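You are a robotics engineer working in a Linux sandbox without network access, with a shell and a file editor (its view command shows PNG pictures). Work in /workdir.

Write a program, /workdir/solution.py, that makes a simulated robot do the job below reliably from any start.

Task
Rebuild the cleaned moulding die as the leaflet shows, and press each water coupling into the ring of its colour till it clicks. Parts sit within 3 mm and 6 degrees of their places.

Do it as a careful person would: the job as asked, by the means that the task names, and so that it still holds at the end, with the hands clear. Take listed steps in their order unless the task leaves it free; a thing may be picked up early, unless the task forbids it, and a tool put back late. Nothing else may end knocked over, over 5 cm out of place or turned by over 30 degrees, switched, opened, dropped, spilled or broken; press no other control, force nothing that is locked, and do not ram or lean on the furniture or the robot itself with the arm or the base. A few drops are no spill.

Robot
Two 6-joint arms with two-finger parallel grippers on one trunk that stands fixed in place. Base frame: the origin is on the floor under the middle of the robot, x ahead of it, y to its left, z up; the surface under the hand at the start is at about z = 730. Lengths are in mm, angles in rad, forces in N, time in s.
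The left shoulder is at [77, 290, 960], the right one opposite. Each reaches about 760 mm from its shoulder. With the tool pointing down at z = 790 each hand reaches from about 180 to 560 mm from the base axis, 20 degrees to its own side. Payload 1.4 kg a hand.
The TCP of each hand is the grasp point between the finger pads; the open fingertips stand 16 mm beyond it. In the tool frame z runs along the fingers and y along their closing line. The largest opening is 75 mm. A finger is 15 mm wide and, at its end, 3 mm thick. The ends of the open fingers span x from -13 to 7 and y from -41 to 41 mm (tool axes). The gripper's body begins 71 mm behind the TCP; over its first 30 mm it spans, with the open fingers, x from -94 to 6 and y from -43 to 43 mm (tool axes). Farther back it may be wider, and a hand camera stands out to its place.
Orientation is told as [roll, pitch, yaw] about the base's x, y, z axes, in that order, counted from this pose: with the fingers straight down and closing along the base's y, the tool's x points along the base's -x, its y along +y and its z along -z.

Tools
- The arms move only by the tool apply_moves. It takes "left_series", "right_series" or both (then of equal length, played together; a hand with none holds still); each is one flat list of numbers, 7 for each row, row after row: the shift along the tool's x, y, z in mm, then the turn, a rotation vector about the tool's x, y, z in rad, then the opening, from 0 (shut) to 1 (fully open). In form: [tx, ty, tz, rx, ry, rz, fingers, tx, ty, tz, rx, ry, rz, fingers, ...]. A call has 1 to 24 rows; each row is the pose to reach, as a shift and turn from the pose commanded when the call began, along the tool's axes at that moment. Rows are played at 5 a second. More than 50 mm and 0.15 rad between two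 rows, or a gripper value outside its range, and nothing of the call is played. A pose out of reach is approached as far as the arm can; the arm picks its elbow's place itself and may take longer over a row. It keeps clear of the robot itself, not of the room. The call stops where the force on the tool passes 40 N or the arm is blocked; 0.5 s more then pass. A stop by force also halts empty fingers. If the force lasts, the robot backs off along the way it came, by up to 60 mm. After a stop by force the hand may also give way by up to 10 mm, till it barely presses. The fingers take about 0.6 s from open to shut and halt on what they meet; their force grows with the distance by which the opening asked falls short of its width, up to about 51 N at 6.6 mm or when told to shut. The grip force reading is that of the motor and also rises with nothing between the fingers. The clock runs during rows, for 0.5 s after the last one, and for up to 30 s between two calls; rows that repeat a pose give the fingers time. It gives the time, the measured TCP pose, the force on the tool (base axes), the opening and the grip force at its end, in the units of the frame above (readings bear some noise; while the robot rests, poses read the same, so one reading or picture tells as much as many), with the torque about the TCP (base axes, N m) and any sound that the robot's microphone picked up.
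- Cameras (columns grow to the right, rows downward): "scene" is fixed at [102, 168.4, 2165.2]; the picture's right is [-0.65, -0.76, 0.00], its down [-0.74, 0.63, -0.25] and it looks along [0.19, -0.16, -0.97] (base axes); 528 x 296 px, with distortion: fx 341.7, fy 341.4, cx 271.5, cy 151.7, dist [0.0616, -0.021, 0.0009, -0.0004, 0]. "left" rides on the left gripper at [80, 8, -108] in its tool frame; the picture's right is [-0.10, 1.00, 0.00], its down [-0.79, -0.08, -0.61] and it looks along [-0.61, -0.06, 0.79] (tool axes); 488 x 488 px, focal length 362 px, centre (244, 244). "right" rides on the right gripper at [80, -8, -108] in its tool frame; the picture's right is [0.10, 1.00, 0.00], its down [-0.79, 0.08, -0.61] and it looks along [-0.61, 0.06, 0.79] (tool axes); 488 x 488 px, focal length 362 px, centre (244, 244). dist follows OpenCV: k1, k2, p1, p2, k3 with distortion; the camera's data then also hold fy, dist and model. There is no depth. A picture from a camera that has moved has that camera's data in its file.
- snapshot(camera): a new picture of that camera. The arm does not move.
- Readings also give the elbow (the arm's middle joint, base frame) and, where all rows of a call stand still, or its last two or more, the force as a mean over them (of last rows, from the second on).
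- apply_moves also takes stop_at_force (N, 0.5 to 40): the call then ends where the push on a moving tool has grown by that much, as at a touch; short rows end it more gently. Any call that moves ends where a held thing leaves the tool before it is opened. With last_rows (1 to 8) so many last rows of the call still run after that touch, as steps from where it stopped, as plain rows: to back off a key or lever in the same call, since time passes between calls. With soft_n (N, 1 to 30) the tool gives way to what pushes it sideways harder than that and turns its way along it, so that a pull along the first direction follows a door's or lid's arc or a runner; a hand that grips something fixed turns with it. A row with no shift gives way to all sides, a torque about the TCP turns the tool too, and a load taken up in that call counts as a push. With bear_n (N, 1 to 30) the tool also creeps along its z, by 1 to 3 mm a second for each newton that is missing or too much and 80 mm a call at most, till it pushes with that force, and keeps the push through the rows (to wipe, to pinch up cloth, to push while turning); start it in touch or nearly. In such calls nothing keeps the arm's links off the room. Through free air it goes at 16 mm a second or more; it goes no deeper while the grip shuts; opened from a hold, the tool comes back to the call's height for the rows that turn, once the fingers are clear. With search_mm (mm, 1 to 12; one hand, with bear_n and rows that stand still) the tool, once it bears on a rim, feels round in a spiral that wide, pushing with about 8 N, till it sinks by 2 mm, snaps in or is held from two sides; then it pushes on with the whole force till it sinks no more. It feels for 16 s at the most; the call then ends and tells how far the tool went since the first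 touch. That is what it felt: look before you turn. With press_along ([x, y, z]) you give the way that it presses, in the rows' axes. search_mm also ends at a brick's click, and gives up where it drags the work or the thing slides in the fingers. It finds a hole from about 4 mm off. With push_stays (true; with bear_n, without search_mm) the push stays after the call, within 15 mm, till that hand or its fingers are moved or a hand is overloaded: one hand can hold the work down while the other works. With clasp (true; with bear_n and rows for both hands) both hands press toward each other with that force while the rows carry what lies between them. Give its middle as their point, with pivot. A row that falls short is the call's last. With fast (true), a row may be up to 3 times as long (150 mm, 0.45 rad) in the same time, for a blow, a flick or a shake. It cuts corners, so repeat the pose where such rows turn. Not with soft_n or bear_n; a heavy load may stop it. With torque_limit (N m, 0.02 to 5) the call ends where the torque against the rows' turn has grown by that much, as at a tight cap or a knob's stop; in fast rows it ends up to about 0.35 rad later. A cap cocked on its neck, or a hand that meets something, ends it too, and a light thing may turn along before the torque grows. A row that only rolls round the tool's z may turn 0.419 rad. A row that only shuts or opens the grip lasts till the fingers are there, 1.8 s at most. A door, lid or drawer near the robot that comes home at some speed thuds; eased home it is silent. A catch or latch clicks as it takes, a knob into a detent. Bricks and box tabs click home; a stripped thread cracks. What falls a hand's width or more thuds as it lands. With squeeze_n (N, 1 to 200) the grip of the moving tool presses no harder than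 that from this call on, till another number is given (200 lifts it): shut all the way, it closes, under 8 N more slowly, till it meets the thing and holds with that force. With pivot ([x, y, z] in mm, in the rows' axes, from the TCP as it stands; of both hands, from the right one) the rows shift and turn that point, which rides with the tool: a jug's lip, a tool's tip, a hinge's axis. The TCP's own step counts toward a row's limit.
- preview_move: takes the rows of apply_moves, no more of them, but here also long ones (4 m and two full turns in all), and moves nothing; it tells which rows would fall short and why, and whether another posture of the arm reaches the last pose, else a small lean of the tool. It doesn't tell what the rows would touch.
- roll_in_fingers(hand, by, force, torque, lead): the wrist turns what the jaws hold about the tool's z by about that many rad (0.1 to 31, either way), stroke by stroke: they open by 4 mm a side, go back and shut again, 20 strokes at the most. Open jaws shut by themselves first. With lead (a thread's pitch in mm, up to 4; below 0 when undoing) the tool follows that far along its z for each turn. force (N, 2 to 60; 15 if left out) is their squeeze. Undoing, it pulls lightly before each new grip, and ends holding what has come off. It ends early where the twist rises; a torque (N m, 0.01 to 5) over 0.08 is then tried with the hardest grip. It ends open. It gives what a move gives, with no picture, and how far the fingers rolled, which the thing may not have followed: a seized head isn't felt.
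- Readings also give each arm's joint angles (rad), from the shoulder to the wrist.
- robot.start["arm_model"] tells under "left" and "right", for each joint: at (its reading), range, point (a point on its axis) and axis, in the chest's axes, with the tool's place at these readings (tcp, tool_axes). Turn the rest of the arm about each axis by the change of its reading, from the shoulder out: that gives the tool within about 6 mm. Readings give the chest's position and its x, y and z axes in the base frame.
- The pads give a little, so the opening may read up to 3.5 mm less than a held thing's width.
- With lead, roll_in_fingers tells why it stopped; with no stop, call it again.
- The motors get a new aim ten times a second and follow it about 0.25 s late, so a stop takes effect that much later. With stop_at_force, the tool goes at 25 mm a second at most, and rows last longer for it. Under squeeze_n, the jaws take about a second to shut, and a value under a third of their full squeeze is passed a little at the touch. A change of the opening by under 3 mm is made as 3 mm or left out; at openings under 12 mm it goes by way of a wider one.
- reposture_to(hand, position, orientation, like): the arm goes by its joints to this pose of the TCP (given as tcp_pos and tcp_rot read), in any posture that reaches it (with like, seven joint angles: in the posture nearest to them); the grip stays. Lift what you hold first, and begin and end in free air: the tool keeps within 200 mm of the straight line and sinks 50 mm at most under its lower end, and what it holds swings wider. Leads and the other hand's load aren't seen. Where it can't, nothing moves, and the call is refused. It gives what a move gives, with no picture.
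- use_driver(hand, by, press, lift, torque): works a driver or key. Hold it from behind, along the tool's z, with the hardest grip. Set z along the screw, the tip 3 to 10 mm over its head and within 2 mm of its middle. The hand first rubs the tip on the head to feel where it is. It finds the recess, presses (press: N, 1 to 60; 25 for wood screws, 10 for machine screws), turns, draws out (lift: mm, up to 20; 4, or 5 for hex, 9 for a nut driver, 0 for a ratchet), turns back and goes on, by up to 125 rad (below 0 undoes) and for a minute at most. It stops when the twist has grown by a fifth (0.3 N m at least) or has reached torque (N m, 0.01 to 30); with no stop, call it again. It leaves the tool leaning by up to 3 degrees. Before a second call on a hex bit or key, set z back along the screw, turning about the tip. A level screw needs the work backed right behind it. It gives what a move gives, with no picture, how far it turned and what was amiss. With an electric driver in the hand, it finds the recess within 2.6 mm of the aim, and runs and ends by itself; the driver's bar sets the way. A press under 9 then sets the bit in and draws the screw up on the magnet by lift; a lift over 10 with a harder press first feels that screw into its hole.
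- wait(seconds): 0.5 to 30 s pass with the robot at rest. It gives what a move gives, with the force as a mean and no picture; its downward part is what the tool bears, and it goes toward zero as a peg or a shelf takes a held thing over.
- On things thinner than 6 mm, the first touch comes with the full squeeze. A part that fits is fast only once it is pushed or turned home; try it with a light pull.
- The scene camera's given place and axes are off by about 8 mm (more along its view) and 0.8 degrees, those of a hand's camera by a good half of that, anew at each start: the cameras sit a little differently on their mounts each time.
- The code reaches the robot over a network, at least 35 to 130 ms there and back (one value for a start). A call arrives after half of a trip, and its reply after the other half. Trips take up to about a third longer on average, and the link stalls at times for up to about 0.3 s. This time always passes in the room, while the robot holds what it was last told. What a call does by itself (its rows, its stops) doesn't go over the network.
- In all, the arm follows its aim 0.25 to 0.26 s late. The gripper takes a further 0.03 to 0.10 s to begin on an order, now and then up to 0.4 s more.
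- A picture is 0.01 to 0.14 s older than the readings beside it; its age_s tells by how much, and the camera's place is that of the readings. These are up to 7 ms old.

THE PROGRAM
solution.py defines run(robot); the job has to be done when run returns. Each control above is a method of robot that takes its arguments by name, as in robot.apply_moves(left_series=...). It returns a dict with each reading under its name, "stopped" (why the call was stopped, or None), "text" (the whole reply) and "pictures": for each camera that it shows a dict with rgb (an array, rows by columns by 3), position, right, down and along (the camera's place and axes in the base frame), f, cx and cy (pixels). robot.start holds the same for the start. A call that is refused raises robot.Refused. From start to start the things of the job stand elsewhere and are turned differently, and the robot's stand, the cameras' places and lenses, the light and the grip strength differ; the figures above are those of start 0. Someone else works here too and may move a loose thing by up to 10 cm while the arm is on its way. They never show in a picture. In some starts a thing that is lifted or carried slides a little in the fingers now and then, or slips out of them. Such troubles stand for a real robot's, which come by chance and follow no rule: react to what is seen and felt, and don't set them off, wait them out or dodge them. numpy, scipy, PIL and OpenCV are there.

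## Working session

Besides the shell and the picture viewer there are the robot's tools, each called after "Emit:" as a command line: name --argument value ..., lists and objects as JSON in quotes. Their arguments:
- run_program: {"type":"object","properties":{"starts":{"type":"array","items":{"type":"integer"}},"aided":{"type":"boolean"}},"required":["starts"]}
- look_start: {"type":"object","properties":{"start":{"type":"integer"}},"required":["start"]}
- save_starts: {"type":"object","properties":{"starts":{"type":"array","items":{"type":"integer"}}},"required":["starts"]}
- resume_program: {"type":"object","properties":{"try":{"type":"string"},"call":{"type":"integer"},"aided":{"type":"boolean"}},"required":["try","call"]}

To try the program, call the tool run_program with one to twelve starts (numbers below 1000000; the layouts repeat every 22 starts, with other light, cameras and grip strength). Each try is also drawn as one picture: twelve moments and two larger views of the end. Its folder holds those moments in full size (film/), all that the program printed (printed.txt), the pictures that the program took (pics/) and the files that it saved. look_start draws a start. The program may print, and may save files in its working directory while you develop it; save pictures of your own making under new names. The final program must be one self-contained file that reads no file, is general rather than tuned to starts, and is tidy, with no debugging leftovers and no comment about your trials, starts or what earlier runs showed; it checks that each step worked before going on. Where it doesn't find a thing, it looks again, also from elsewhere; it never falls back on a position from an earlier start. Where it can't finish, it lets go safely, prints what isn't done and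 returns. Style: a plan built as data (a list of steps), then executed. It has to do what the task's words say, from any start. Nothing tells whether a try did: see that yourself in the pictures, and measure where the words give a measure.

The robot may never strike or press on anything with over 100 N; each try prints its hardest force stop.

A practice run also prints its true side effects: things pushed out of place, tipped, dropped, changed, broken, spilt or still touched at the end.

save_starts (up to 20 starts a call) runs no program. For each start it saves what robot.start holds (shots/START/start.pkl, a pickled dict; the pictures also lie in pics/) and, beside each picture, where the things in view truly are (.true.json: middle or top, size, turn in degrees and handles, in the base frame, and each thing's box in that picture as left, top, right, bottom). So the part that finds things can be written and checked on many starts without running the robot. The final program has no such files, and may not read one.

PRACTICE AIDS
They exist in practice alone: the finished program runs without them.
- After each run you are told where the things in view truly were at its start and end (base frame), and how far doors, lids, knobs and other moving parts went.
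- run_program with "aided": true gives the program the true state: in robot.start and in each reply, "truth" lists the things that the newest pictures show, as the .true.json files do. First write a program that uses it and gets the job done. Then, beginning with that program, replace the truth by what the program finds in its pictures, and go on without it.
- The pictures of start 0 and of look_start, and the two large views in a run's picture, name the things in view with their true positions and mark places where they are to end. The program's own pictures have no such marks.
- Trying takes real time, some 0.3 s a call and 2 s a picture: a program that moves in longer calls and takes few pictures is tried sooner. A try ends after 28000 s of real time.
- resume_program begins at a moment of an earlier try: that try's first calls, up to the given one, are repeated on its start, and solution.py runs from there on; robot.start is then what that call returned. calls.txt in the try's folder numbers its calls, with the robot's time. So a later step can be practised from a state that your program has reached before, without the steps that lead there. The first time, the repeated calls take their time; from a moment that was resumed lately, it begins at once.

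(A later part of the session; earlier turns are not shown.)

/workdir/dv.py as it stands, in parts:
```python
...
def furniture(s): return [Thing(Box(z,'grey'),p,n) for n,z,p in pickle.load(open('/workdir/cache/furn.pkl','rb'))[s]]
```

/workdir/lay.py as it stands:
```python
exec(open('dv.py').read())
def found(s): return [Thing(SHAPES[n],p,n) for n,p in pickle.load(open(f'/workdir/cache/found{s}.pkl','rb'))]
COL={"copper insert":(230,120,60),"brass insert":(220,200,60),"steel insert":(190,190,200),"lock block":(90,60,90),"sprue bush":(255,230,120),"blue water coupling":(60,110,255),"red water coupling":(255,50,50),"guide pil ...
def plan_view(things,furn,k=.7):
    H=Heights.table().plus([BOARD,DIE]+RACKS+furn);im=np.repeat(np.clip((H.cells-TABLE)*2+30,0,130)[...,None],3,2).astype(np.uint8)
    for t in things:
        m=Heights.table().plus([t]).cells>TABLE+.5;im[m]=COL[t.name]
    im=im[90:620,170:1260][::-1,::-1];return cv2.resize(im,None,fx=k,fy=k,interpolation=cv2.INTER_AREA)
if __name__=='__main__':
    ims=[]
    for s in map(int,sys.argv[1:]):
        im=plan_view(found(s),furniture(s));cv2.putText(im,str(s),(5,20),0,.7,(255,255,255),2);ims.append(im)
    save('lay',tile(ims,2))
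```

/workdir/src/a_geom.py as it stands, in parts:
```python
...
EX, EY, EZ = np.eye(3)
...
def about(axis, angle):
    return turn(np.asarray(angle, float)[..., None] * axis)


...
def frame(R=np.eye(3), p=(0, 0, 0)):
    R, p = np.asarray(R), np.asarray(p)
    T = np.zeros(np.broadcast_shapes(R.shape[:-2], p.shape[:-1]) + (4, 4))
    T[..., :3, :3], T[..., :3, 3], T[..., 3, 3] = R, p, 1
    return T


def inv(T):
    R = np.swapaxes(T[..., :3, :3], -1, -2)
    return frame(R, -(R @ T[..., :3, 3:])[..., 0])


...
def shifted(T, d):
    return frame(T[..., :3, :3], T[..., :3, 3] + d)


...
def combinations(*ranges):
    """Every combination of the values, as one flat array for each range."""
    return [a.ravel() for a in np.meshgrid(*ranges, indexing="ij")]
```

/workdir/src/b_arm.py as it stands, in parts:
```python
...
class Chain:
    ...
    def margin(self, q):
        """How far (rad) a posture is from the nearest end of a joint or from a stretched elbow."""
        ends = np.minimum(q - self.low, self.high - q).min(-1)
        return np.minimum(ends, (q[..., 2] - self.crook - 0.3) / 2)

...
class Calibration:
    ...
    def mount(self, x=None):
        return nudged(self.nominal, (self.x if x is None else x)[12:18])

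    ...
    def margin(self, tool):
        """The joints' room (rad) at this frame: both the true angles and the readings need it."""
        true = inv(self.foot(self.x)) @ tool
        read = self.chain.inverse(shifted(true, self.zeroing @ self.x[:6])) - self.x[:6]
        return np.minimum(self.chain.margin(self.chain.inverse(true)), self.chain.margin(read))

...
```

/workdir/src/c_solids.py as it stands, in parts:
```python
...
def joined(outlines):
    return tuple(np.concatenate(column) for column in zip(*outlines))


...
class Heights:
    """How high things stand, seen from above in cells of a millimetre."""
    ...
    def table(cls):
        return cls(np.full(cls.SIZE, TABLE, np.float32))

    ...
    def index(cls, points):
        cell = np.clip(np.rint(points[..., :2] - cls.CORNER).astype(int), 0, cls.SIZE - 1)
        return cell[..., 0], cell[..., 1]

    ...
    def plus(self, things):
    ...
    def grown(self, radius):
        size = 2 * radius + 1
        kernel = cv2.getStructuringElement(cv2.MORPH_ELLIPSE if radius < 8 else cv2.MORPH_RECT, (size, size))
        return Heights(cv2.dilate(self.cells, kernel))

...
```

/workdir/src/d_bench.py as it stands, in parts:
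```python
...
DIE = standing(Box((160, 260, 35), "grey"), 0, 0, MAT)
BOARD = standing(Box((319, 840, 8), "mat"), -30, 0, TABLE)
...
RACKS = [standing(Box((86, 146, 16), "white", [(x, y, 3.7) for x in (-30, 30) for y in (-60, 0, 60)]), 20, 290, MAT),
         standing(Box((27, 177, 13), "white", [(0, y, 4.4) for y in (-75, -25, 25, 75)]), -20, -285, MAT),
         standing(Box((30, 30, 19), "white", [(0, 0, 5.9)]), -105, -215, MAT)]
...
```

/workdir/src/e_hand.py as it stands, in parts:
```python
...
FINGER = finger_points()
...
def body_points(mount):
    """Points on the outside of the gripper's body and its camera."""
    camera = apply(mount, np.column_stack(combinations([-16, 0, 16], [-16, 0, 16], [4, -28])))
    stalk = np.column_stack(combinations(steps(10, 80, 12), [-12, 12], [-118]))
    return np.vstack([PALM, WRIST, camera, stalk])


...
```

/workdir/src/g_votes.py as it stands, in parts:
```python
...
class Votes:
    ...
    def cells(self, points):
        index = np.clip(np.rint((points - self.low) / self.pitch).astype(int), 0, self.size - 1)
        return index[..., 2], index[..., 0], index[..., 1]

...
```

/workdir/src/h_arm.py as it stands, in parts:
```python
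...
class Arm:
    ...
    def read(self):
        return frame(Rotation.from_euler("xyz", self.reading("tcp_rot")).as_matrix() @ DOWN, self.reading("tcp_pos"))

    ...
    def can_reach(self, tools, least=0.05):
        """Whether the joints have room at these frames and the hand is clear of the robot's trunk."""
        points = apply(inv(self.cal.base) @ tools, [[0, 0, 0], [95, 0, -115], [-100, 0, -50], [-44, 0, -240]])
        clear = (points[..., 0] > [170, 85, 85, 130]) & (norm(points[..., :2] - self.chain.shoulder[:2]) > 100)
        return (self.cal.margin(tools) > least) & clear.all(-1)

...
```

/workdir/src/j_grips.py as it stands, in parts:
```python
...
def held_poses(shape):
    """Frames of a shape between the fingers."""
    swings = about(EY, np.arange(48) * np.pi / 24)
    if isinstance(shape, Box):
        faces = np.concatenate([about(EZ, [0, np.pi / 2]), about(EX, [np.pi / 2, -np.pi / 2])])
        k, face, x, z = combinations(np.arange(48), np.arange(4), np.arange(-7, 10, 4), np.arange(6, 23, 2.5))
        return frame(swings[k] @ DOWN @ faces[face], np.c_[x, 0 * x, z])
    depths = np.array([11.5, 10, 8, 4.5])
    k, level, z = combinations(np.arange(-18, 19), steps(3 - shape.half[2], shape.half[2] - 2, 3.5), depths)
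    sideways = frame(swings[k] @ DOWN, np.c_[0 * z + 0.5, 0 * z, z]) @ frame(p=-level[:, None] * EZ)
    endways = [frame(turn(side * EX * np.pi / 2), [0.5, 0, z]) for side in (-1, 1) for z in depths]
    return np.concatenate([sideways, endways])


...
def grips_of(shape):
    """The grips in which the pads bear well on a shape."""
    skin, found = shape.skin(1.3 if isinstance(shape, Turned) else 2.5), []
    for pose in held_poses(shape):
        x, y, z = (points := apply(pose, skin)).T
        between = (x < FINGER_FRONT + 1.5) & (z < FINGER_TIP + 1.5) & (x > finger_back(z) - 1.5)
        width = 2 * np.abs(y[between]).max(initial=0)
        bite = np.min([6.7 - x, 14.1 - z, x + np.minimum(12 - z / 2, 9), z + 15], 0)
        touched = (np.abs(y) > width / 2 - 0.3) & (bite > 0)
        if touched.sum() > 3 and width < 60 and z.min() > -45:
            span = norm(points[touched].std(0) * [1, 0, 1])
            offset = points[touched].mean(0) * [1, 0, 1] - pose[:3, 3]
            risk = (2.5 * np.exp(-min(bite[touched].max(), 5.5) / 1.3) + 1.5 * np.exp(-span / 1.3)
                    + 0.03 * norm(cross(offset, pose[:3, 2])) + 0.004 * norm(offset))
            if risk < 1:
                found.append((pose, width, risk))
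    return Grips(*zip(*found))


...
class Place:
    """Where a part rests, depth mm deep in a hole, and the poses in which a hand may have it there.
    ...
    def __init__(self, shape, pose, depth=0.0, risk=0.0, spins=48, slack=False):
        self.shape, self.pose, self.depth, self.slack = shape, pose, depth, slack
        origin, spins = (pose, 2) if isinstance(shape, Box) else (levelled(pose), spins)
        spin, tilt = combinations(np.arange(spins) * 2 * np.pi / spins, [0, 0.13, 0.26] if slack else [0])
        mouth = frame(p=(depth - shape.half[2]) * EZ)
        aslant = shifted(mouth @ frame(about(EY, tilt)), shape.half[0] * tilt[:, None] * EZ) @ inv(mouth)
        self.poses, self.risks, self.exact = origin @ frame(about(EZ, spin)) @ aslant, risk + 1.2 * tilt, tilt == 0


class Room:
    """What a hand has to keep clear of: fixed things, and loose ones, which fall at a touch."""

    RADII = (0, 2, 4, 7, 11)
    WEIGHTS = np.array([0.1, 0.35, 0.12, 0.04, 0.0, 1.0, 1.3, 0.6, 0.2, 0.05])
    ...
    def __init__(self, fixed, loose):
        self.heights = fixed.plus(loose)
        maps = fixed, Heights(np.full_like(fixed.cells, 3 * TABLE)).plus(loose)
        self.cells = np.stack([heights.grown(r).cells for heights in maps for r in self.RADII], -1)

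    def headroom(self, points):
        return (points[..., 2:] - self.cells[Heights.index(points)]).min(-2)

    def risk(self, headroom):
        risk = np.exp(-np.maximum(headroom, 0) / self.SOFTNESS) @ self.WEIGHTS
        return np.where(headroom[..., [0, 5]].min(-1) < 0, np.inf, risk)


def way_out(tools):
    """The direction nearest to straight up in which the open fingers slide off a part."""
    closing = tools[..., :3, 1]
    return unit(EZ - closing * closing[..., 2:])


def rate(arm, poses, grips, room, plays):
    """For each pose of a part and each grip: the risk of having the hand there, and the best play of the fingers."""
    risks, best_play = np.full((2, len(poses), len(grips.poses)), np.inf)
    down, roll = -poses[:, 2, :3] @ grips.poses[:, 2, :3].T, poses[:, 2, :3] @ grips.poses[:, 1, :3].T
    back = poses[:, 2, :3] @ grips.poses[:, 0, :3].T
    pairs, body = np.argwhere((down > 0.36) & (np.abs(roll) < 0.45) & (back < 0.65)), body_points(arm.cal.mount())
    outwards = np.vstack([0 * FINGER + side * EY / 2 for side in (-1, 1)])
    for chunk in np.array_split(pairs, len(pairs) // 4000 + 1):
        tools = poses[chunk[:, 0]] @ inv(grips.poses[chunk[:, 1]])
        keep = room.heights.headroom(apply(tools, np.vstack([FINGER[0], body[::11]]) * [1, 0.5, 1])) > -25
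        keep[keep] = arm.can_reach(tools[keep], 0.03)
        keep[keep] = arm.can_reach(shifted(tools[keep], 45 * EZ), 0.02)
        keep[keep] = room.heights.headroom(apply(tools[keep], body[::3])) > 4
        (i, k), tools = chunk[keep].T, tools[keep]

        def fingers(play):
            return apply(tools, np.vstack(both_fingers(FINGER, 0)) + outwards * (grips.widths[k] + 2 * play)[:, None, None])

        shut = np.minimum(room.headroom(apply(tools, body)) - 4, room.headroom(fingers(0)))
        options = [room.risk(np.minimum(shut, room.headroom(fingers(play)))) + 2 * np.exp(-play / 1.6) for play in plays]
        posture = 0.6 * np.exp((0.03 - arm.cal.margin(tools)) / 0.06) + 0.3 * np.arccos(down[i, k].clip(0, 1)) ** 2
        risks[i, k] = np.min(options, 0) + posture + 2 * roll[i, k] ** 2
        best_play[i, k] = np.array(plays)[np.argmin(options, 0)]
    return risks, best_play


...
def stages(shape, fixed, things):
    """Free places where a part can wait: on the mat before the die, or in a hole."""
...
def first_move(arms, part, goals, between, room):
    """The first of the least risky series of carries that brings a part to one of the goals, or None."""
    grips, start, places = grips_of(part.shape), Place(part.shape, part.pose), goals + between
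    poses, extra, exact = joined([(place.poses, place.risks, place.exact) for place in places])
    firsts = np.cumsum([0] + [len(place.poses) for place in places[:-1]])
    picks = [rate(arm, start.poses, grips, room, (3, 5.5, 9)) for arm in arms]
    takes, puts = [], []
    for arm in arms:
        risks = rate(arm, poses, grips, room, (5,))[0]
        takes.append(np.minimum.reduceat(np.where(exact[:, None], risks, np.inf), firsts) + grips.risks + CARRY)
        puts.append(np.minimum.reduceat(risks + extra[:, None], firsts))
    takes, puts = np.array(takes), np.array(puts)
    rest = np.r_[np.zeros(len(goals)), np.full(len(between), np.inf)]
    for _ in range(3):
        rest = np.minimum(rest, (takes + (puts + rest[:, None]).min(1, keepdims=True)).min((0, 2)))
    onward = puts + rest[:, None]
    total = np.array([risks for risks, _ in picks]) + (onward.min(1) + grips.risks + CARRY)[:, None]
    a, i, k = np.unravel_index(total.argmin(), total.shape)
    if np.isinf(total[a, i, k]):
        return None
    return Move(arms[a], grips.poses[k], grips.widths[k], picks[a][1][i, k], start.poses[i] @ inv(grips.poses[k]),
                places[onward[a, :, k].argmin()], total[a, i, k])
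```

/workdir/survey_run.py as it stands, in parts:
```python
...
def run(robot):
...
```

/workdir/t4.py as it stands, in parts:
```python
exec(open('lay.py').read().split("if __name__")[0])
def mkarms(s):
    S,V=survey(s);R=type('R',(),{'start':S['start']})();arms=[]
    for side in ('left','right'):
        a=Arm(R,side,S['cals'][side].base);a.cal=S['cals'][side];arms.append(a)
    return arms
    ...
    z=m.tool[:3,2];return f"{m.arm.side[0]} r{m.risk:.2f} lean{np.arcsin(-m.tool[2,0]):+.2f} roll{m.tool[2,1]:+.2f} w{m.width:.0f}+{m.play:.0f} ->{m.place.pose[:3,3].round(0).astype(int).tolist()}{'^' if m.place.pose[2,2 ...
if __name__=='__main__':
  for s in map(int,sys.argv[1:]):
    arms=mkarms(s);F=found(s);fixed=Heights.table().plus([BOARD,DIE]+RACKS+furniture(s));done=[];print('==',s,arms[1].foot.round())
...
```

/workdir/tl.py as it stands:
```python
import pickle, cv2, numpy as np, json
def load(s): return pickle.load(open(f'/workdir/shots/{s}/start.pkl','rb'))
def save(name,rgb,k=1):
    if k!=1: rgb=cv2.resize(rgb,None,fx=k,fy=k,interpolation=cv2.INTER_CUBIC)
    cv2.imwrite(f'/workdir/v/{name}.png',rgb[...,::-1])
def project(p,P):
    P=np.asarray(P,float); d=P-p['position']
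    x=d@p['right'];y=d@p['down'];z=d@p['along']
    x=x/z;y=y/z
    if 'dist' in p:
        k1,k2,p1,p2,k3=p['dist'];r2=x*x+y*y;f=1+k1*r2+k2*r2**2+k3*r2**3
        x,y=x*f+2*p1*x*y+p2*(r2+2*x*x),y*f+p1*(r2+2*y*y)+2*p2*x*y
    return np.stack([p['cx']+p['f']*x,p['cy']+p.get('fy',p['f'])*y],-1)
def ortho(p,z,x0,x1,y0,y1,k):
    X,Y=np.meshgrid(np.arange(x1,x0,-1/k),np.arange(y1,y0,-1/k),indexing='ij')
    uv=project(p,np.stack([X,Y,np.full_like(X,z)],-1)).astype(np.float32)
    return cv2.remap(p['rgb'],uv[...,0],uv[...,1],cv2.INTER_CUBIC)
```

```bash
cd /workdir; cat > t5.py <<'E'
exec(open('t4.py').read().split("if __name__")[0])
import cProfile,pstats
s=0;arms=mkarms(s);F=found(s);fixed=Heights.table().plus([BOARD,DIE]+RACKS+furniture(s))
for n,sh in SHAPES.items():
    t=time.time();print(n,len(grips_of(sh).poses),round(time.time()-t,1))
print(len(FINGER),len(body_points(arms[0].cal.mount())))
p=[f for f in F if 'blue' in f.name][0];others=[f for f in F if f is not p];room=Room(fixed,others)
cProfile.run("m=first_move(arms,p,[Place(p.shape,frame(p=[58,60,7]),12)],stages(p.shape,fixed,others),room)",'/tmp/p')
pstats.Stats('/tmp/p').sort_stats('tottime').print_stats(9)
E
ulimit -v 2500000; export OMP_NUM_THREADS=1; timeout 550 python3 t5.py | cut -c1-150 | grep -v '^$'
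```

```text
Traceback (most recent call last):
  File "/workdir/t5.py", line 1, in <module>
    exec(open('t4.py').read().split("if __name__")[0])
    ~~~~^^^^^^^^^^^^^^^^^^^^^^^^^^^^^^^^^^^^^^^^^^^^^^
  File "<string>", line 1
    exec(open('lay.py').read().split("
                                     ^
SyntaxError: unterminated string literal (detected at line 1)
```

```bash
cd /workdir; python3 - <<'E'
a=open('lay.py').read().split("if __name__")[0].replace("exec(open('dv.py').read())\n","")
t=open('t4.py').read();i=t.index('def mkarms');j=t.index("if __name__=='__main__':\n  for")
open('dv.py','a').write('\n'+a+t[i:j])
open('t4.py','w').write("exec(open('dv.py').read())\n"+t[j:])
t=open('t5.py').read().split('\n',1)[1];open('t5.py','w').write("exec(open('dv.py').read())\n"+t)
E
ulimit -v 2500000; export OMP_NUM_THREADS=1; timeout 550 python3 t5.py | cut -c1-150 | grep -v '^$'
```

```text
copper insert 6720 0.6
brass insert 6720 0.6
steel insert 6720 0.6
lock block 6580 0.5
sprue bush 1078 0.1
blue water coupling 1325 0.1
red water coupling 1325 0.1
guide pillar 2177 0.3
thick guide pillar 2164 0.4
tall core pin 1718 0.2
short core pin 1128 0.1
106 140
Thu Dec 24 23:45:06 2026    /tmp/p
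         474283 function calls in 16.795 seconds
   Ordered by: internal time
   List reduced from 155 to 9 due to restriction <9>
   ncalls  tottime  percall  cumtime  percall filename:lineno(function)
    13221    5.061    0.000    5.061    0.000 {method 'reduce' of 'numpy.ufunc' objects}
      764    4.650    0.006   12.047    0.016 /workdir/src/j_grips.py:81(headroom)
     1268    1.843    0.001    3.127    0.002 /workdir/src/c_solids.py:184(index)
     8885    1.832    0.000    1.848    0.000 /workdir/src/a_geom.py:62(apply)
      512    0.494    0.001    1.531    0.003 /workdir/src/j_grips.py:110(fingers)
     1512    0.388    0.000    0.789    0.001 /workdir/src/b_arm.py:47(inverse)
        4    0.165    0.041   16.595    4.149 /workdir/src/j_grips.py:95(rate)
      504    0.139    0.000    0.613    0.001 /workdir/src/c_solids.py:189(at)
```

```bash
cd /workdir; python3 - <<'E'
p='src/j_grips.py';s=open(p).read()
s=s.replace('''        self.cells = np.stack([heights.grown(r).cells for heights in maps for r in self.RADII], -1)

    def headroom(self, points):
        return (points[..., 2:] - self.cells[Heights.index(points)]).min(-2)
''','''        self.cells = np.stack([heights.grown(r).cells.ravel() for heights in maps for r in self.RADII], -1)

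    def headroom(self, tools, points):
        """For each frame and each map: how far the lowest of the points is above what stands near it."""
        rows = np.float32(shifted(tools, np.r_[0.5 - Heights.CORNER, 0])[:, :3].transpose(1, 2, 0))
        x, y, z = np.float32(np.c_[points, np.ones(len(points))]) @ rows
        under = self.cells.take(x.astype(np.int32) * np.int32(Heights.SIZE[1]) + y.astype(np.int32), 0, mode="clip")
        return np.subtract(z[..., None], under, out=under).min(0)
''')
i=s.index("    outwards = ");j=s.index("        posture = ")
s=s[:i]+'''    for chunk in np.array_split(pairs, len(pairs) // 2000 + 1):
        tools = poses[chunk[:, 0]] @ inv(grips.poses[chunk[:, 1]])
        keep = room.headroom(tools, np.vstack([[0, 0, 12], body[::7] - 4 * EZ]))[:, 0] > 0
        keep[keep] = arm.can_reach(tools[keep], 0.03)
        keep[keep] = arm.can_reach(shifted(tools[keep], 45 * EZ), 0.02)
        (i, k), tools = chunk[keep].T, tools[keep]

        def fingers(play):
            aside = tools[:, :3, 1] * (grips.widths[k, None] / 2 + play)
            return np.minimum(*[room.headroom(shifted(tools, side * aside), FINGER * [1, side, 1]) for side in (-1, 1)])

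        shut = np.minimum(room.headroom(tools, body) - 4, fingers(0) if len(plays) > 1 else np.inf)
        options = [room.risk(np.minimum(shut, fingers(play))) + 2 * np.exp(-play / 1.6) for play in plays]
'''+s[j:]
s=s.replace("combinations(np.arange(48), np.arange(4)","combinations(np.arange(0, 48, 2), np.arange(4)")
s=s.replace('''        risks[i, k] = np.min(options, 0) + posture''','''        posture += 2.5 * steep[i] * np.maximum(np.arccos(down[i, k].clip(0, 1)) - 0.45, 0)
        risks[i, k] = np.min(options, 0) + posture''')
open(p,'w').write(s)
E
sed -n 95,125p src/j_grips.py
```

```text
    closing = tools[..., :3, 1]
    return unit(EZ - closing * closing[..., 2:])


def rate(arm, poses, grips, room, plays):
    """For each pose of a part and each grip: the risk of having the hand there, and the best play of the fingers."""
    risks, best_play = np.full((2, len(poses), len(grips.poses)), np.inf)
    down, roll = -poses[:, 2, :3] @ grips.poses[:, 2, :3].T, poses[:, 2, :3] @ grips.poses[:, 1, :3].T
    back = poses[:, 2, :3] @ grips.poses[:, 0, :3].T
    pairs, body = np.argwhere((down > 0.36) & (np.abs(roll) < 0.45) & (back < 0.65)), body_points(arm.cal.mount())
    for chunk in np.array_split(pairs, len(pairs) // 2000 + 1):
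        tools = poses[chunk[:, 0]] @ inv(grips.poses[chunk[:, 1]])
        keep = room.headroom(tools, np.vstack([[0, 0, 12], body[::7] - 4 * EZ]))[:, 0] > 0
        keep[keep] = arm.can_reach(tools[keep], 0.03)
        keep[keep] = arm.can_reach(shifted(tools[keep], 45 * EZ), 0.02)
        (i, k), tools = chunk[keep].T, tools[keep]

        def fingers(play):
            aside = tools[:, :3, 1] * (grips.widths[k, None] / 2 + play)
            return np.minimum(*[room.headroom(shifted(tools, side * aside), FINGER * [1, side, 1]) for side in (-1, 1)])

        shut = np.minimum(room.headroom(tools, body) - 4, fingers(0) if len(plays) > 1 else np.inf)
        options = [room.risk(np.minimum(shut, fingers(play))) + 2 * np.exp(-play / 1.6) for play in plays]
        posture = 0.6 * np.exp((0.03 - arm.cal.margin(tools)) / 0.06) + 0.3 * np.arccos(down[i, k].clip(0, 1)) ** 2
        posture += 2.5 * steep[i] * np.maximum(np.arccos(down[i, k].clip(0, 1)) - 0.45, 0)
        risks[i, k] = np.min(options, 0) + posture + 2 * roll[i, k] ** 2
        best_play[i, k] = np.array(plays)[np.argmin(options, 0)]
    return risks, best_play


def resting_turns(shape):
```

```bash
cd /workdir; python3 - <<'E'
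p='src/j_grips.py';s=open(p).read()
i=s.index("def rate(");j=s.index("def resting_turns")
s=s[:i]+'''def slants(poses, grips):
    """For each pose of a part and each grip: how steeply the tool's x, y and z axes rise."""
    return [poses[:, 2, :3] @ grips.poses[:, axis, :3].T for axis in range(3)]


def rate(arm, poses, grips, room, plays=(5,)):
    """For each pose of a part and each grip: the risk of having the hand there, and the best play of the fingers."""
    risks, best_play = np.full((2, len(poses), len(grips.poses)), np.inf)
    back, roll, up = slants(poses, grips)
    pairs, body = np.argwhere((up < -0.36) & (np.abs(roll) < 0.45) & (back < 0.6)), body_points(arm.cal.mount())
    for chunk in np.array_split(pairs, len(pairs) // 2000 + 1):
        tools = poses[chunk[:, 0]] @ inv(grips.poses[chunk[:, 1]])
        keep = room.headroom(tools, np.vstack([[0, 0, 12], body[::7] - 4 * EZ]))[:, 0] > 0
        keep[keep] = arm.can_reach(tools[keep], 0.03)
        keep[keep] = arm.can_reach(shifted(tools[keep], 45 * EZ), 0.02)
        (i, k), tools = chunk[keep].T, tools[keep]

        def fingers(play, lift=0):
            aside, above = tools[:, :3, 1] * (grips.widths[k, None] / 2 + play), lift * way_out(tools)
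            return np.minimum(*[room.headroom(shifted(tools, side * aside + above), FINGER * [1, side, 1])
                                for side in (-1, 1)])

        shut, lifts = room.headroom(tools, body) - 4, [0]
        if len(plays) > 1:
            shut, lifts = np.minimum(shut, fingers(0)), [0, 15]
        options = [room.risk(np.min([shut] + [fingers(play, lift) for lift in lifts], 0)) + 2 * np.exp(-play / 1.6)
                   for play in plays]
        posture = 0.6 * np.exp((0.03 - arm.cal.margin(tools)) / 0.06) + 0.6 * (1 + up[i, k]) + 2 * roll[i, k] ** 2
        risks[i, k], best_play[i, k] = np.min(options, 0) + posture, np.array(plays)[np.argmin(options, 0)]
    return risks, best_play


'''+s[j:]
s=s.replace('''        self.poses, self.risks, self.exact = origin @ frame(about(EZ, spin)) @ aslant, risk + 1.2 * tilt, tilt == 0
''','''        self.poses, self.risks, self.exact = origin @ frame(about(EZ, spin)) @ aslant, risk + 1.2 * tilt, tilt == 0

    def putting(self, grips):
        """What putting a part here adds to the risk; a leaning hand's camera sees a tight hole badly."""
        lean = np.arccos(np.clip(-slants(self.poses, grips)[2], -1, 1))
        return self.risks[:, None] + 3 * np.maximum(lean - 0.45, 0) * (self.depth > 0 and not self.slack)
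''')
s=s.replace('''    poses, extra, exact = joined([(place.poses, place.risks, place.exact) for place in places])''','''    poses, extra, exact = joined([(place.poses, place.putting(grips), place.exact) for place in places])''')
s=s.replace("rate(arm, poses, grips, room, (5,))[0]","rate(arm, poses, grips, room)[0]").replace("risks + extra[:, None], firsts","risks + extra, firsts")
s=s.replace("if risk < 1:","if risk < 0.9:")
open(p,'w').write(s)
E
ulimit -v 2500000; export OMP_NUM_THREADS=1; timeout 550 python3 t5.py | cut -c1-150 | grep -v '^$' | tail -12; (timeout 2500 python3 evald.py $(seq 0 9) >o1 2>&1; timeout 3000 python3 t4.py $(seq 0 9) > p1 2>&1) >/dev/null 2>&1 & (timeout 2500 python3 evald.py $(seq 10 19) >o2 2>&1;  timeout 3000 python3 t4.py $(seq 10 19) > p2 2>&1) >/dev/null 2>&1 &
```

```text
   Ordered by: internal time
   List reduced from 154 to 9 due to restriction <9>
   ncalls  tottime  percall  cumtime  percall filename:lineno(function)
     1920    0.548    0.000    1.276    0.001 /workdir/src/j_grips.py:86(headroom)
     1920    0.488    0.000    0.488    0.000 {method 'take' of 'numpy.ndarray' objects}
     2736    0.319    0.000    0.639    0.000 /workdir/src/b_arm.py:47(inverse)
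    18529    0.300    0.000    0.300    0.000 {method 'reduce' of 'numpy.ufunc' objects}
     9249    0.186    0.000    0.198    0.000 /workdir/src/a_geom.py:62(apply)
    19020    0.107    0.000    0.168    0.000 /workdir/src/a_geom.py:50(frame)
        4    0.105    0.026    2.723    0.681 /workdir/src/j_grips.py:109(rate)
     4715    0.102    0.000    0.121    0.000 /workdir/src/a_geom.py:33(turn)
      912    0.064    0.000    0.893    0.001 /workdir/src/h_arm.py:127(can_reach)
```

```bash
cd /workdir; sleep 570; cat o1 o2 | grep -v '^ *weak' | cut -c1-110 | grep -v 'best false' ; grep -c 'best false' o1 o2; cat p1 p2 | cut -c1-230
```

```text
    OFF 0.8mm 10deg red water c@[  34. -168.  -27.] m0.75 
    OFF 1.1mm 4deg blue water @[  71. -234.  -17.] m0.63
    OFF 0.0mm 90deg copper inse@[  9. 426. -21.] m0.82 
    OFF 1.2mm 13deg short core @[-118.  474.  -37.] m0.70
    OFF 0.0mm 90deg steel inser@[-73. 430. -21.] m0.76 
    OFF 1.4mm 14deg short core @[-211.  370.  -36.] m0.65 
    OFF 0.0mm 90deg brass inser@[ 23. 425. -21.] m0.84
    OFF 0.6mm 92deg lock block@[ 163. -255.  -28.] m0.85
    OFF 0.0mm 90deg steel inser@[  4. 427. -21.] m0.80
    OFF 0.9mm 92deg lock block@[ 140. -266.  -24.] m0.79
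o1:10
o2:10
== 0 [-379. -269.  186.]
blue water c [ 148. -249.  -34.] r r3.49 lean+0.30 roll+0.00 w17+6 ->[-165, 150, -27]_ | l r2.18 lean-0.52 roll+0.00 w17+9 ->[56, 108, 7]^ | l r0.79 lean-0.00 roll+0.00 w17+9 ->[58, 60, 7]^ 13.5s
red water co [  25. -405.  -26.] r r2.54 lean-0.24 roll+0.00 w17+9 ->[-56, -108, 7]^ | r r0.86 lean-0.13 roll+0.00 w17+9 ->[58, 20, 7]^ 10.3s
red water co [ 104. -245.  -26.] r r3.25 lean+0.31 roll+0.00 w17+9 ->[-165, 90, -27]_ | l r2.18 lean-0.52 roll+0.00 w17+9 ->[-56, -108, 7]^ | r r0.79 lean-0.00 roll+0.00 w17+9 ->[58, -20, 7]^ 9.8s
blue water c [  35. -221.  -26.] r r4.16 lean+0.00 roll+0.13 w8+3 ->[-165, 30, -27]_ | l r2.16 lean-0.52 roll+0.00 w17+9 ->[-56, -108, 7]^ | r r0.77 lean-0.00 roll+0.00 w17+9 ->[58, -60, 7]^ 9.7s
== 1 [-368. -267.  185.]
blue water c [ 107. -159.  -27.] r r3.47 lean-0.12 roll+0.00 w8+9 ->[-165, 30, -27]_ | l r2.19 lean-0.52 roll+0.00 w17+9 ->[56, 108, 7]^ | l r0.80 lean-0.00 roll+0.00 w17+9 ->[58, 60, 7]^ 12.6s
red water co [ 106. -369.  -26.] r r3.22 lean-0.01 roll+0.00 w17+9 ->[-165, 30, -27]_ | l r2.24 lean-0.52 roll+0.00 w17+9 ->[-56, -108, 7]^ | r r0.85 lean-0.00 roll+0.00 w17+9 ->[58, 20, 7]^ 13.4s
red water co [  34. -168.  -27.] r r3.20 lean+0.12 roll+0.00 w17+9 ->[-165, 90, -27]_ | l r2.17 lean-0.52 roll+0.00 w17+9 ->[-56, -108, 7]^ | r r0.78 lean-0.00 roll+0.00 w17+9 ->[58, -20, 7]^ 10.0s
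blue water c [123. -78. -27.] r r3.45 lean+0.40 roll+0.00 w17+9 ->[-165, 90, -27]_ | l r2.16 lean-0.52 roll+0.00 w17+9 ->[-56, -108, 7]^ | r r0.77 lean-0.00 roll+0.00 w17+9 ->[58, -60, 7]^ 10.2s
== 2 [-319. -320.  182.]
tall core pi [-16. 448. -37.] l r3.39 lean-0.55 roll+0.00 w12+9 ->[12, -60, 24]^ 3.5s
blue water c [ 116. -263.  -26.] r r3.34 lean+0.27 roll+0.00 w17+9 ->[-165, 90, -27]_ | l r2.16 lean-0.52 roll+0.00 w17+9 ->[56, 108, 7]^ | l r0.77 lean-0.00 roll+0.00 w17+9 ->[58, 60, 7]^ 13.2s
red water co [  24. -413.  -27.] r r2.42 lean-0.25 roll+0.00 w17+9 ->[-56, -108, 7]^ | l r0.79 lean-0.00 roll+0.00 w17+9 ->[58, 20, 7]^ 10.0s
red water co [ 113. -140.  -27.] r r4.28 lean+0.14 roll-0.13 w17+6 ->[-125, 30, -27]_ | l r2.16 lean-0.52 roll+0.00 w17+9 ->[-56, -108, 7]^ | r r0.77 lean-0.00 roll+0.00 w17+9 ->[58, -20, 7]^ 9.7s
blue water c [ 126. -218.  -27.] r r3.42 lean+0.28 roll+0.13 w17+6 ->[-165, 90, -27]_ | l r2.16 lean-0.52 roll+0.00 w17+9 ->[-56, -108, 7]^ | r r0.77 lean-0.00 roll+0.00 w17+9 ->[58, -60, 7]^ 9.3s
== 3 [-368. -218.  186.]
brass insert [ 20. 416. -20.] l r1.35 lean+0.53 roll-0.00 w44+6 ->[0, -60, 0]^ 0.2s
tall core pi [157. 295. -37.] l r5.19 lean+0.24 roll+0.00 w12+9 ->[-165, 150, -29]_ | l r3.49 lean-0.52 roll+0.00 w12+9 ->[12, -60, 24]^ 6.7s
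blue water c [  37. -173.  -26.] r r3.53 lean+0.40 roll+0.00 w17+9 ->[-165, 90, -27]_ | l r2.26 lean-0.52 roll+0.00 w17+9 ->[-56, -108, 7]^ | r r0.87 lean-0.13 roll+0.00 w17+9 ->[58, 60, 7]^ 13.0s
red water co [ 129. -430.  -35.] r r4.35 lean+0.64 roll+0.00 w17+9 ->[-165, 150, -27]_ | l r2.16 lean-0.52 roll+0.00 w17+9 ->[-56, -108, 7]^ | r r0.77 lean-0.00 roll+0.00 w17+9 ->[58, -20, 7]^ 10.1s
blue water c [ 146. -206.  -35.] r r3.72 lean+0.32 roll+0.00 w17+6 ->[-165, 150, -27]_ | l r2.16 lean-0.52 roll+0.00 w17+9 ->[-56, -108, 7]^ | r r0.77 lean-0.00 roll+0.00 w17+9 ->[58, -60, 7]^ 9.9s
guide pillar [176.  -8. -34.] r r4.33 lean+0.46 roll+0.00 w14+9 ->[-165, 150, -25]_ | l r2.88 lean-0.52 roll+0.00 w16+9 ->[-56, -108, 16]^ 8.9s
== 4 [-416. -372.  187.]
steel insert [139. 257. -22.] l r1.97 lean+0.56 roll-0.08 w44+9 ->[-165, 30, -20]^ | l r0.79 lean-0.00 roll+0.00 w44+9 ->[0, 0, 0]^ 23.3s
brass insert [ 47. 426. -21.] l r1.38 lean+0.45 roll-0.31 w44+9 ->[0, -60, 0]^ 0.2s
short core pin NONE [154. 377. -38.] 0.0
lock block [-105. -350.  -20.] r r1.67 lean-0.26 roll+0.00 w32+9 ->[-165, -30, -20]^ | l r0.78 lean-0.00 roll+0.00 w32+9 ->[0, 108, 0]^ 40.7s
blue water c [  71. -234.  -17.] r r2.14 lean+0.15 roll-0.07 w17+6 ->[-56, -108, 7]^ | l r0.80 lean-0.00 roll+0.00 w17+9 ->[58, 60, 7]^ 10.8s
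red water co [  23. -407.  -26.] r r3.54 lean+0.52 roll+0.00 w17+9 ->[-165, 30, -27]_ | l r2.23 lean-0.52 roll+0.00 w17+9 ->[56, 108, 7]^ | l r0.83 lean-0.00 roll+0.00 w17+9 ->[58, 20, 7]^ 14.2s
red water co [  61. -168.  -27.] r r3.78 lean+0.26 roll+0.00 w17+6 ->[-165, -150, -27]_ | r r2.30 lean-0.52 roll+0.00 w17+9 ->[-56, -108, 7]^ | l r0.91 lean+0.39 roll+0.00 w17+9 ->[58, -20, 7]^ 10.5s
blue water c [ 111. -333.  -27.] r r3.45 lean+0.28 roll+0.00 w17+9 ->[-165, -30, -27]_ | l r2.34 lean-0.52 roll+0.00 w17+9 ->[56, 108, 7]^ | l r0.95 lean+0.39 roll+0.00 w17+9 ->[58, -60, 7]^ 10.6s
guide pillar [ 187. -234.   -7.] r r1.57 lean+0.66 roll-0.00 w16+9 ->[-56, -108, 16]^ 0.6s
== 5 [-320. -264.  181.]
blue water c [   9. -266.  -26.] r r3.10 lean-0.25 roll+0.00 w17+3 ->[-56, -108, 7]^ | r r0.78 lean-0.00 roll+0.00 w17+9 ->[58, 60, 7]^ 11.4s
red water co [ 153. -282.  -35.] r r2.58 lean-0.26 roll+0.00 w17+6 ->[-56, -108, 7]^ | r r0.77 lean-0.00 roll+0.00 w17+9 ->[58, 20, 7]^ 11.4s
red water co [ 127. -413.  -27.] r r3.14 lean-0.01 roll+0.00 w17+9 ->[-125, -90, -27]_ | r r2.16 lean-0.52 roll+0.00 w17+9 ->[-56, -108, 7]^ | r r0.77 lean-0.00 roll+0.00 w17+9 ->[58, -20, 7]^ 10.1s
blue water c [140. -67. -33.] r r3.67 lean+0.28 roll-0.13 w17+6 ->[-165, 150, -27]_ | l r2.16 lean-0.52 roll+0.00 w17+9 ->[-56, -108, 7]^ | r r0.76 lean-0.00 roll+0.00 w17+9 ->[58, -60, 7]^ 10.1s
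== 6 [-317. -316.  186.]
tall core pi [159. 107. -37.] l r5.13 lean+0.10 roll+0.00 w12+9 ->[-125, 90, -29]_ | l r3.49 lean-0.52 roll+0.00 w12+9 ->[12, -60, 24]^ 7.0s
blue water c [ 149. -140.  -34.] r r3.55 lean+0.17 roll+0.00 w17+9 ->[-165, 90, -27]_ | l r2.16 lean-0.52 roll+0.00 w17+9 ->[56, 108, 7]^ | l r0.77 lean-0.00 roll+0.00 w17+9 ->[58, 60, 7]^ 13.6s
red water co [ 126. -365.  -27.] r r2.39 lean-0.28 roll+0.00 w17+9 ->[-56, -108, 7]^ | l r0.77 lean-0.00 roll+0.00 w17+9 ->[58, 20, 7]^ 10.4s
red water co [ 105. -257.  -26.] r r3.13 lean-0.01 roll+0.00 w17+9 ->[-165, 30, -27]_ | l r2.16 lean-0.52 roll+0.00 w17+9 ->[56, 108, 7]^ | l r0.77 lean-0.00 roll+0.00 w17+9 ->[58, -20, 7]^ 9.8s
== 10 [-417. -366.  187.]
short core p [-211.  370.  -36.] l r4.84 lean-0.02 roll+0.00 w12+9 ->[-125, 150, -29]_ | l r3.69 lean-0.52 roll+0.00 w12+9 ->[-12, -60, 16]^ 4.0s
lock block [-105. -350.  -20.] r r1.67 lean-0.26 roll-0.00 w32+9 ->[-165, -30, -20]^ | l r0.78 lean-0.00 roll+0.00 w32+9 ->[0, 108, 0]^ 34.3s
blue water c [ 102. -285.  -26.] r r3.29 lean+0.28 roll+0.00 w17+9 ->[-125, -150, -27]_ | r r2.23 lean-0.52 roll+0.00 w17+9 ->[-56, -108, 7]^ | l r0.84 lean-0.00 roll+0.00 w17+9 ->[58, 60, 7]^ 12.8s
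red water co [-178. -434.  -32.] r r3.32 lean+0.85 roll+0.13 w17+6 ->[-56, -108, 7]^ | l r0.86 lean-0.26 roll+0.00 w17+9 ->[58, 20, 7]^ 9.6s
red water co [ 139. -302.  -30.] r r4.09 lean+0.31 roll+0.00 w8+9 ->[-165, 90, -27]_ | l r2.31 lean-0.52 roll+0.00 w17+9 ->[56, 108, 7]^ | l r0.92 lean+0.39 roll+0.00 w17+9 ->[58, -20, 7]^ 8.9s
blue water coupling NONE [ 112. -101.  -27.] 0.02
guide pillar [107. -66.   1.] l r1.57 lean+0.65 roll+0.00 w16+9 ->[56, 108, 16]^ 10.4s
thick guide  [ 173. -120.   -8.] r r2.05 lean+0.78 roll-0.00 w20+9 ->[-56, 108, 16]^ 4.7s
== 11 [-364. -372.  188.]
lock block [   3. -399.  -20.] r r1.67 lean-0.26 roll-0.00 w32+9 ->[-165, -90, -20]^ | l r0.78 lean-0.00 roll+0.00 w18+9 ->[0, 108, 0]^ 34.5s
blue water c [ 149. -310.  -35.] r r3.70 lean+0.08 roll-0.13 w17+3 ->[-165, -150, -27]_ | r r2.16 lean-0.52 roll+0.00 w17+9 ->[-56, -108, 7]^ | l r0.77 lean-0.00 roll+0.00 w17+9 ->[58, 60, 7]^ 13.0s
red water co [ 114. -261.  -27.] r r3.38 lean+0.17 roll+0.00 w17+9 ->[-165, -150, -27]_ | r r2.17 lean-0.52 roll+0.00 w17+9 ->[-56, -108, 7]^ | l r0.78 lean-0.00 roll+0.00 w17+9 ->[58, 20, 7]^ 12.9s
red water co [  11. -338.  -26.] r r3.71 lean-0.09 roll-0.26 w17+3 ->[-56, -108, 7]^ | l r0.78 lean-0.00 roll+0.00 w17+9 ->[58, -20, 7]^ 6.4s
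blue water c [114. -67. -26.] l r4.07 lean+0.41 roll-0.13 w17+6 ->[-125, 90, -27]_ | l r2.25 lean-0.52 roll+0.00 w17+9 ->[56, 108, 7]^ | l r0.86 lean-0.00 roll+0.00 w17+9 ->[58, -60, 7]^ 9.3s
guide pillar [ 111. -137.    1.] l r1.31 lean+0.52 roll+0.00 w16+9 ->[56, 108, 16]^ 10.7s
== 12 [-420. -269.  182.]
brass insert [ 27. 414. -20.] l r1.37 lean+0.52 roll-0.00 w44+9 ->[0, -60, 0]^ 0.2s
tall core pi [137. 110. -20.] l r1.33 lean+0.52 roll+0.00 w12+9 ->[12, -60, 24]^ 0.4s
blue water c [   9. -294.  -27.] r r3.60 lean-0.01 roll+0.00 w8+6 ->[-165, 30, -27]_ | l r2.33 lean-0.52 roll+0.00 w17+9 ->[56, 108, 7]^ | l r0.94 lean+0.39 roll+0.00 w17+9 ->[58, 60, 7]^ 12.5s
red water co [ 127. -360.  -27.] r r2.88 lean-0.24 roll-0.13 w17+6 ->[-56, -108, 7]^ | r r1.01 lean+0.39 roll+0.00 w17+9 ->[58, 20, 7]^ 10.0s
red water co [ 127. -235.  -26.] r r4.10 lean+0.26 roll+0.13 w17+6 ->[-165, -150, -27]_ | r r2.30 lean-0.52 roll+0.00 w17+9 ->[-56, -108, 7]^ | r r0.91 lean+0.39 roll+0.00 w17+9 ->[58, -20, 7]^ 10.0s
blue water c [  67. -176.  -28.] r r4.12 lean+0.22 roll+0.00 w17+3 ->[-165, -150, -27]_ | r r2.24 lean-0.52 roll+0.00 w17+9 ->[-56, -108, 7]^ | r r0.85 lean-0.13 roll+0.00 w17+9 ->[58, -60, 7]^ 9.6s
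guide pillar [   6. -390.    1.] r r1.55 lean+0.65 roll+0.00 w16+9 ->[56, 108, 16]^ 1.7s
thick guide  [169. -87.  -7.] r r1.57 lean+0.66 roll-0.00 w20+9 ->[-56, 108, 16]^ 0.5s
== 13 [-367. -367.  187.]
sprue bush [136. -88. -27.] r r1.40 lean+0.52 roll+0.00 w28+9 ->[-54, 0, -2]^ 0.3s
blue water c [  89. -153.  -28.] r r3.33 lean-0.23 roll+0.00 w17+9 ->[-165, -150, -27]_ | r r2.16 lean-0.52 roll+0.00 w17+9 ->[-56, -108, 7]^ | l r0.77 lean-0.00 roll+0.00 w17+9 ->[58, 60, 7]^ 13.4s
red water co [ 119. -216.  -27.] r r2.83 lean-0.23 roll-0.13 w17+6 ->[-56, -108, 7]^ | l r0.78 lean-0.00 roll+0.00 w17+9 ->[58, 20, 7]^ 10.1s
red water co [  -4. -411.  -26.] r r3.30 lean+0.39 roll+0.00 w17+9 ->[-125, -30, -27]_ | l r2.17 lean-0.52 roll+0.00 w17+9 ->[56, 108, 7]^ | l r0.77 lean-0.00 roll+0.00 w17+9 ->[58, -20, 7]^ 10.4s
blue water c [  88. -258.  -27.] r r3.93 lean+0.02 roll+0.00 w8+3 ->[-165, -90, -27]_ | l r2.24 lean-0.52 roll+0.00 w17+9 ->[56, 108, 7]^ | l r0.85 lean-0.00 roll+0.00 w17+9 ->[58, -60, 7]^ 11.5s
guide pillar [  56. -394.    2.] r r1.70 lean+0.52 roll+0.00 w16+9 ->[-56, 108, 16]^ | l r0.67 lean-0.00 roll+0.00 w16+9 ->[56, 108, 16]^ 25.0s
== 14 [-369. -371.  185.]
lock block [ -64. -430.  -28.] r r1.67 lean-0.26 roll-0.00 w32+9 ->[-165, -90, -20]^ | l r0.78 lean-0.00 roll+0.00 w18+9 ->[0, 108, 0]^ 37.3s
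lock block [ 163. -255.  -28.] r r1.57 lean-0.26 roll-0.00 w32+9 ->[0, -108, 0]^ 0.2s
blue water c [   9. -176.  -27.] r r2.45 lean-0.28 roll+0.00 w17+9 ->[-56, -108, 7]^ | l r0.77 lean-0.00 roll+0.00 w17+9 ->[58, 60, 7]^ 11.3s
red water co [ 120. -152.  -27.] r r3.28 lean+0.27 roll+0.00 w17+9 ->[-165, -30, -27]_ | l r2.17 lean-0.52 roll+0.00 w17+9 ->[56, 108, 7]^ | l r0.78 lean-0.00 roll+0.00 w17+9 ->[58, 20, 7]^ 14.7s
red water co [  99. -394.  -27.] r r3.44 lean+0.01 roll+0.00 w8+9 ->[-165, -90, -27]_ | l r2.16 lean-0.52 roll+0.00 w17+9 ->[56, 108, 7]^ | l r0.77 lean-0.00 roll+0.00 w17+9 ->[58, -20, 7]^ 10.3s
blue water c [ 198. -133.  -35.] r r4.16 lean+0.69 roll+0.00 w17+9 ->[-165, 30, -27]_ | l r2.22 lean-0.52 roll+0.00 w17+9 ->[56, 108, 7]^ | l r0.83 lean-0.00 roll+0.00 w17+9 ->[58, -60, 7]^ 10.2s
guide pillar [193. -53. -34.] l r4.49 lean+0.46 roll-0.13 w14+9 ->[-165, 30, -25]_ | l r2.88 lean-0.52 roll+0.00 w16+9 ->[-56, -108, 16]^ 10.0s
== 15 [-425. -272.  180.]
brass insert [ 35. 167. -20.] l r1.31 lean+0.53 roll+0.00 w44+9 ->[0, -60, 0]^ 0.2s
tall core pi [ 94. 338. -28.] l r4.95 lean+0.13 roll+0.00 w12+9 ->[-165, 150, -29]_ | l r3.49 lean-0.52 roll+0.00 w12+9 ->[12, -60, 24]^ 7.0s
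blue water c [  26. -255.  -27.] r r3.99 lean-0.27 roll+0.00 w17+6 ->[-165, -150, -27]_ | r r2.37 lean-0.52 roll+0.00 w17+9 ->[56, 108, 7]^ | l r0.92 lean+0.39 roll+0.00 w17+9 ->[58, 60, 7]^ 12.6s
red water co [ 128. -279.  -27.] r r5.94 lean+0.26 roll+0.13 w17+6 ->[-165, -150, -27]_ | r r2.30 lean-0.52 roll+0.00 w17+9 ->[-56, -108, 7]^ | r r0.91 lean-0.26 roll+0.00 w17+9 ->[58, -20, 7]^ 9.6s
blue water coupling NONE [   4. -316.  -27.] -0.04
guide pillar [  75. -163.    1.] r r1.56 lean+0.66 roll-0.00 w16+9 ->[56, 108, 16]^ 1.8s
```

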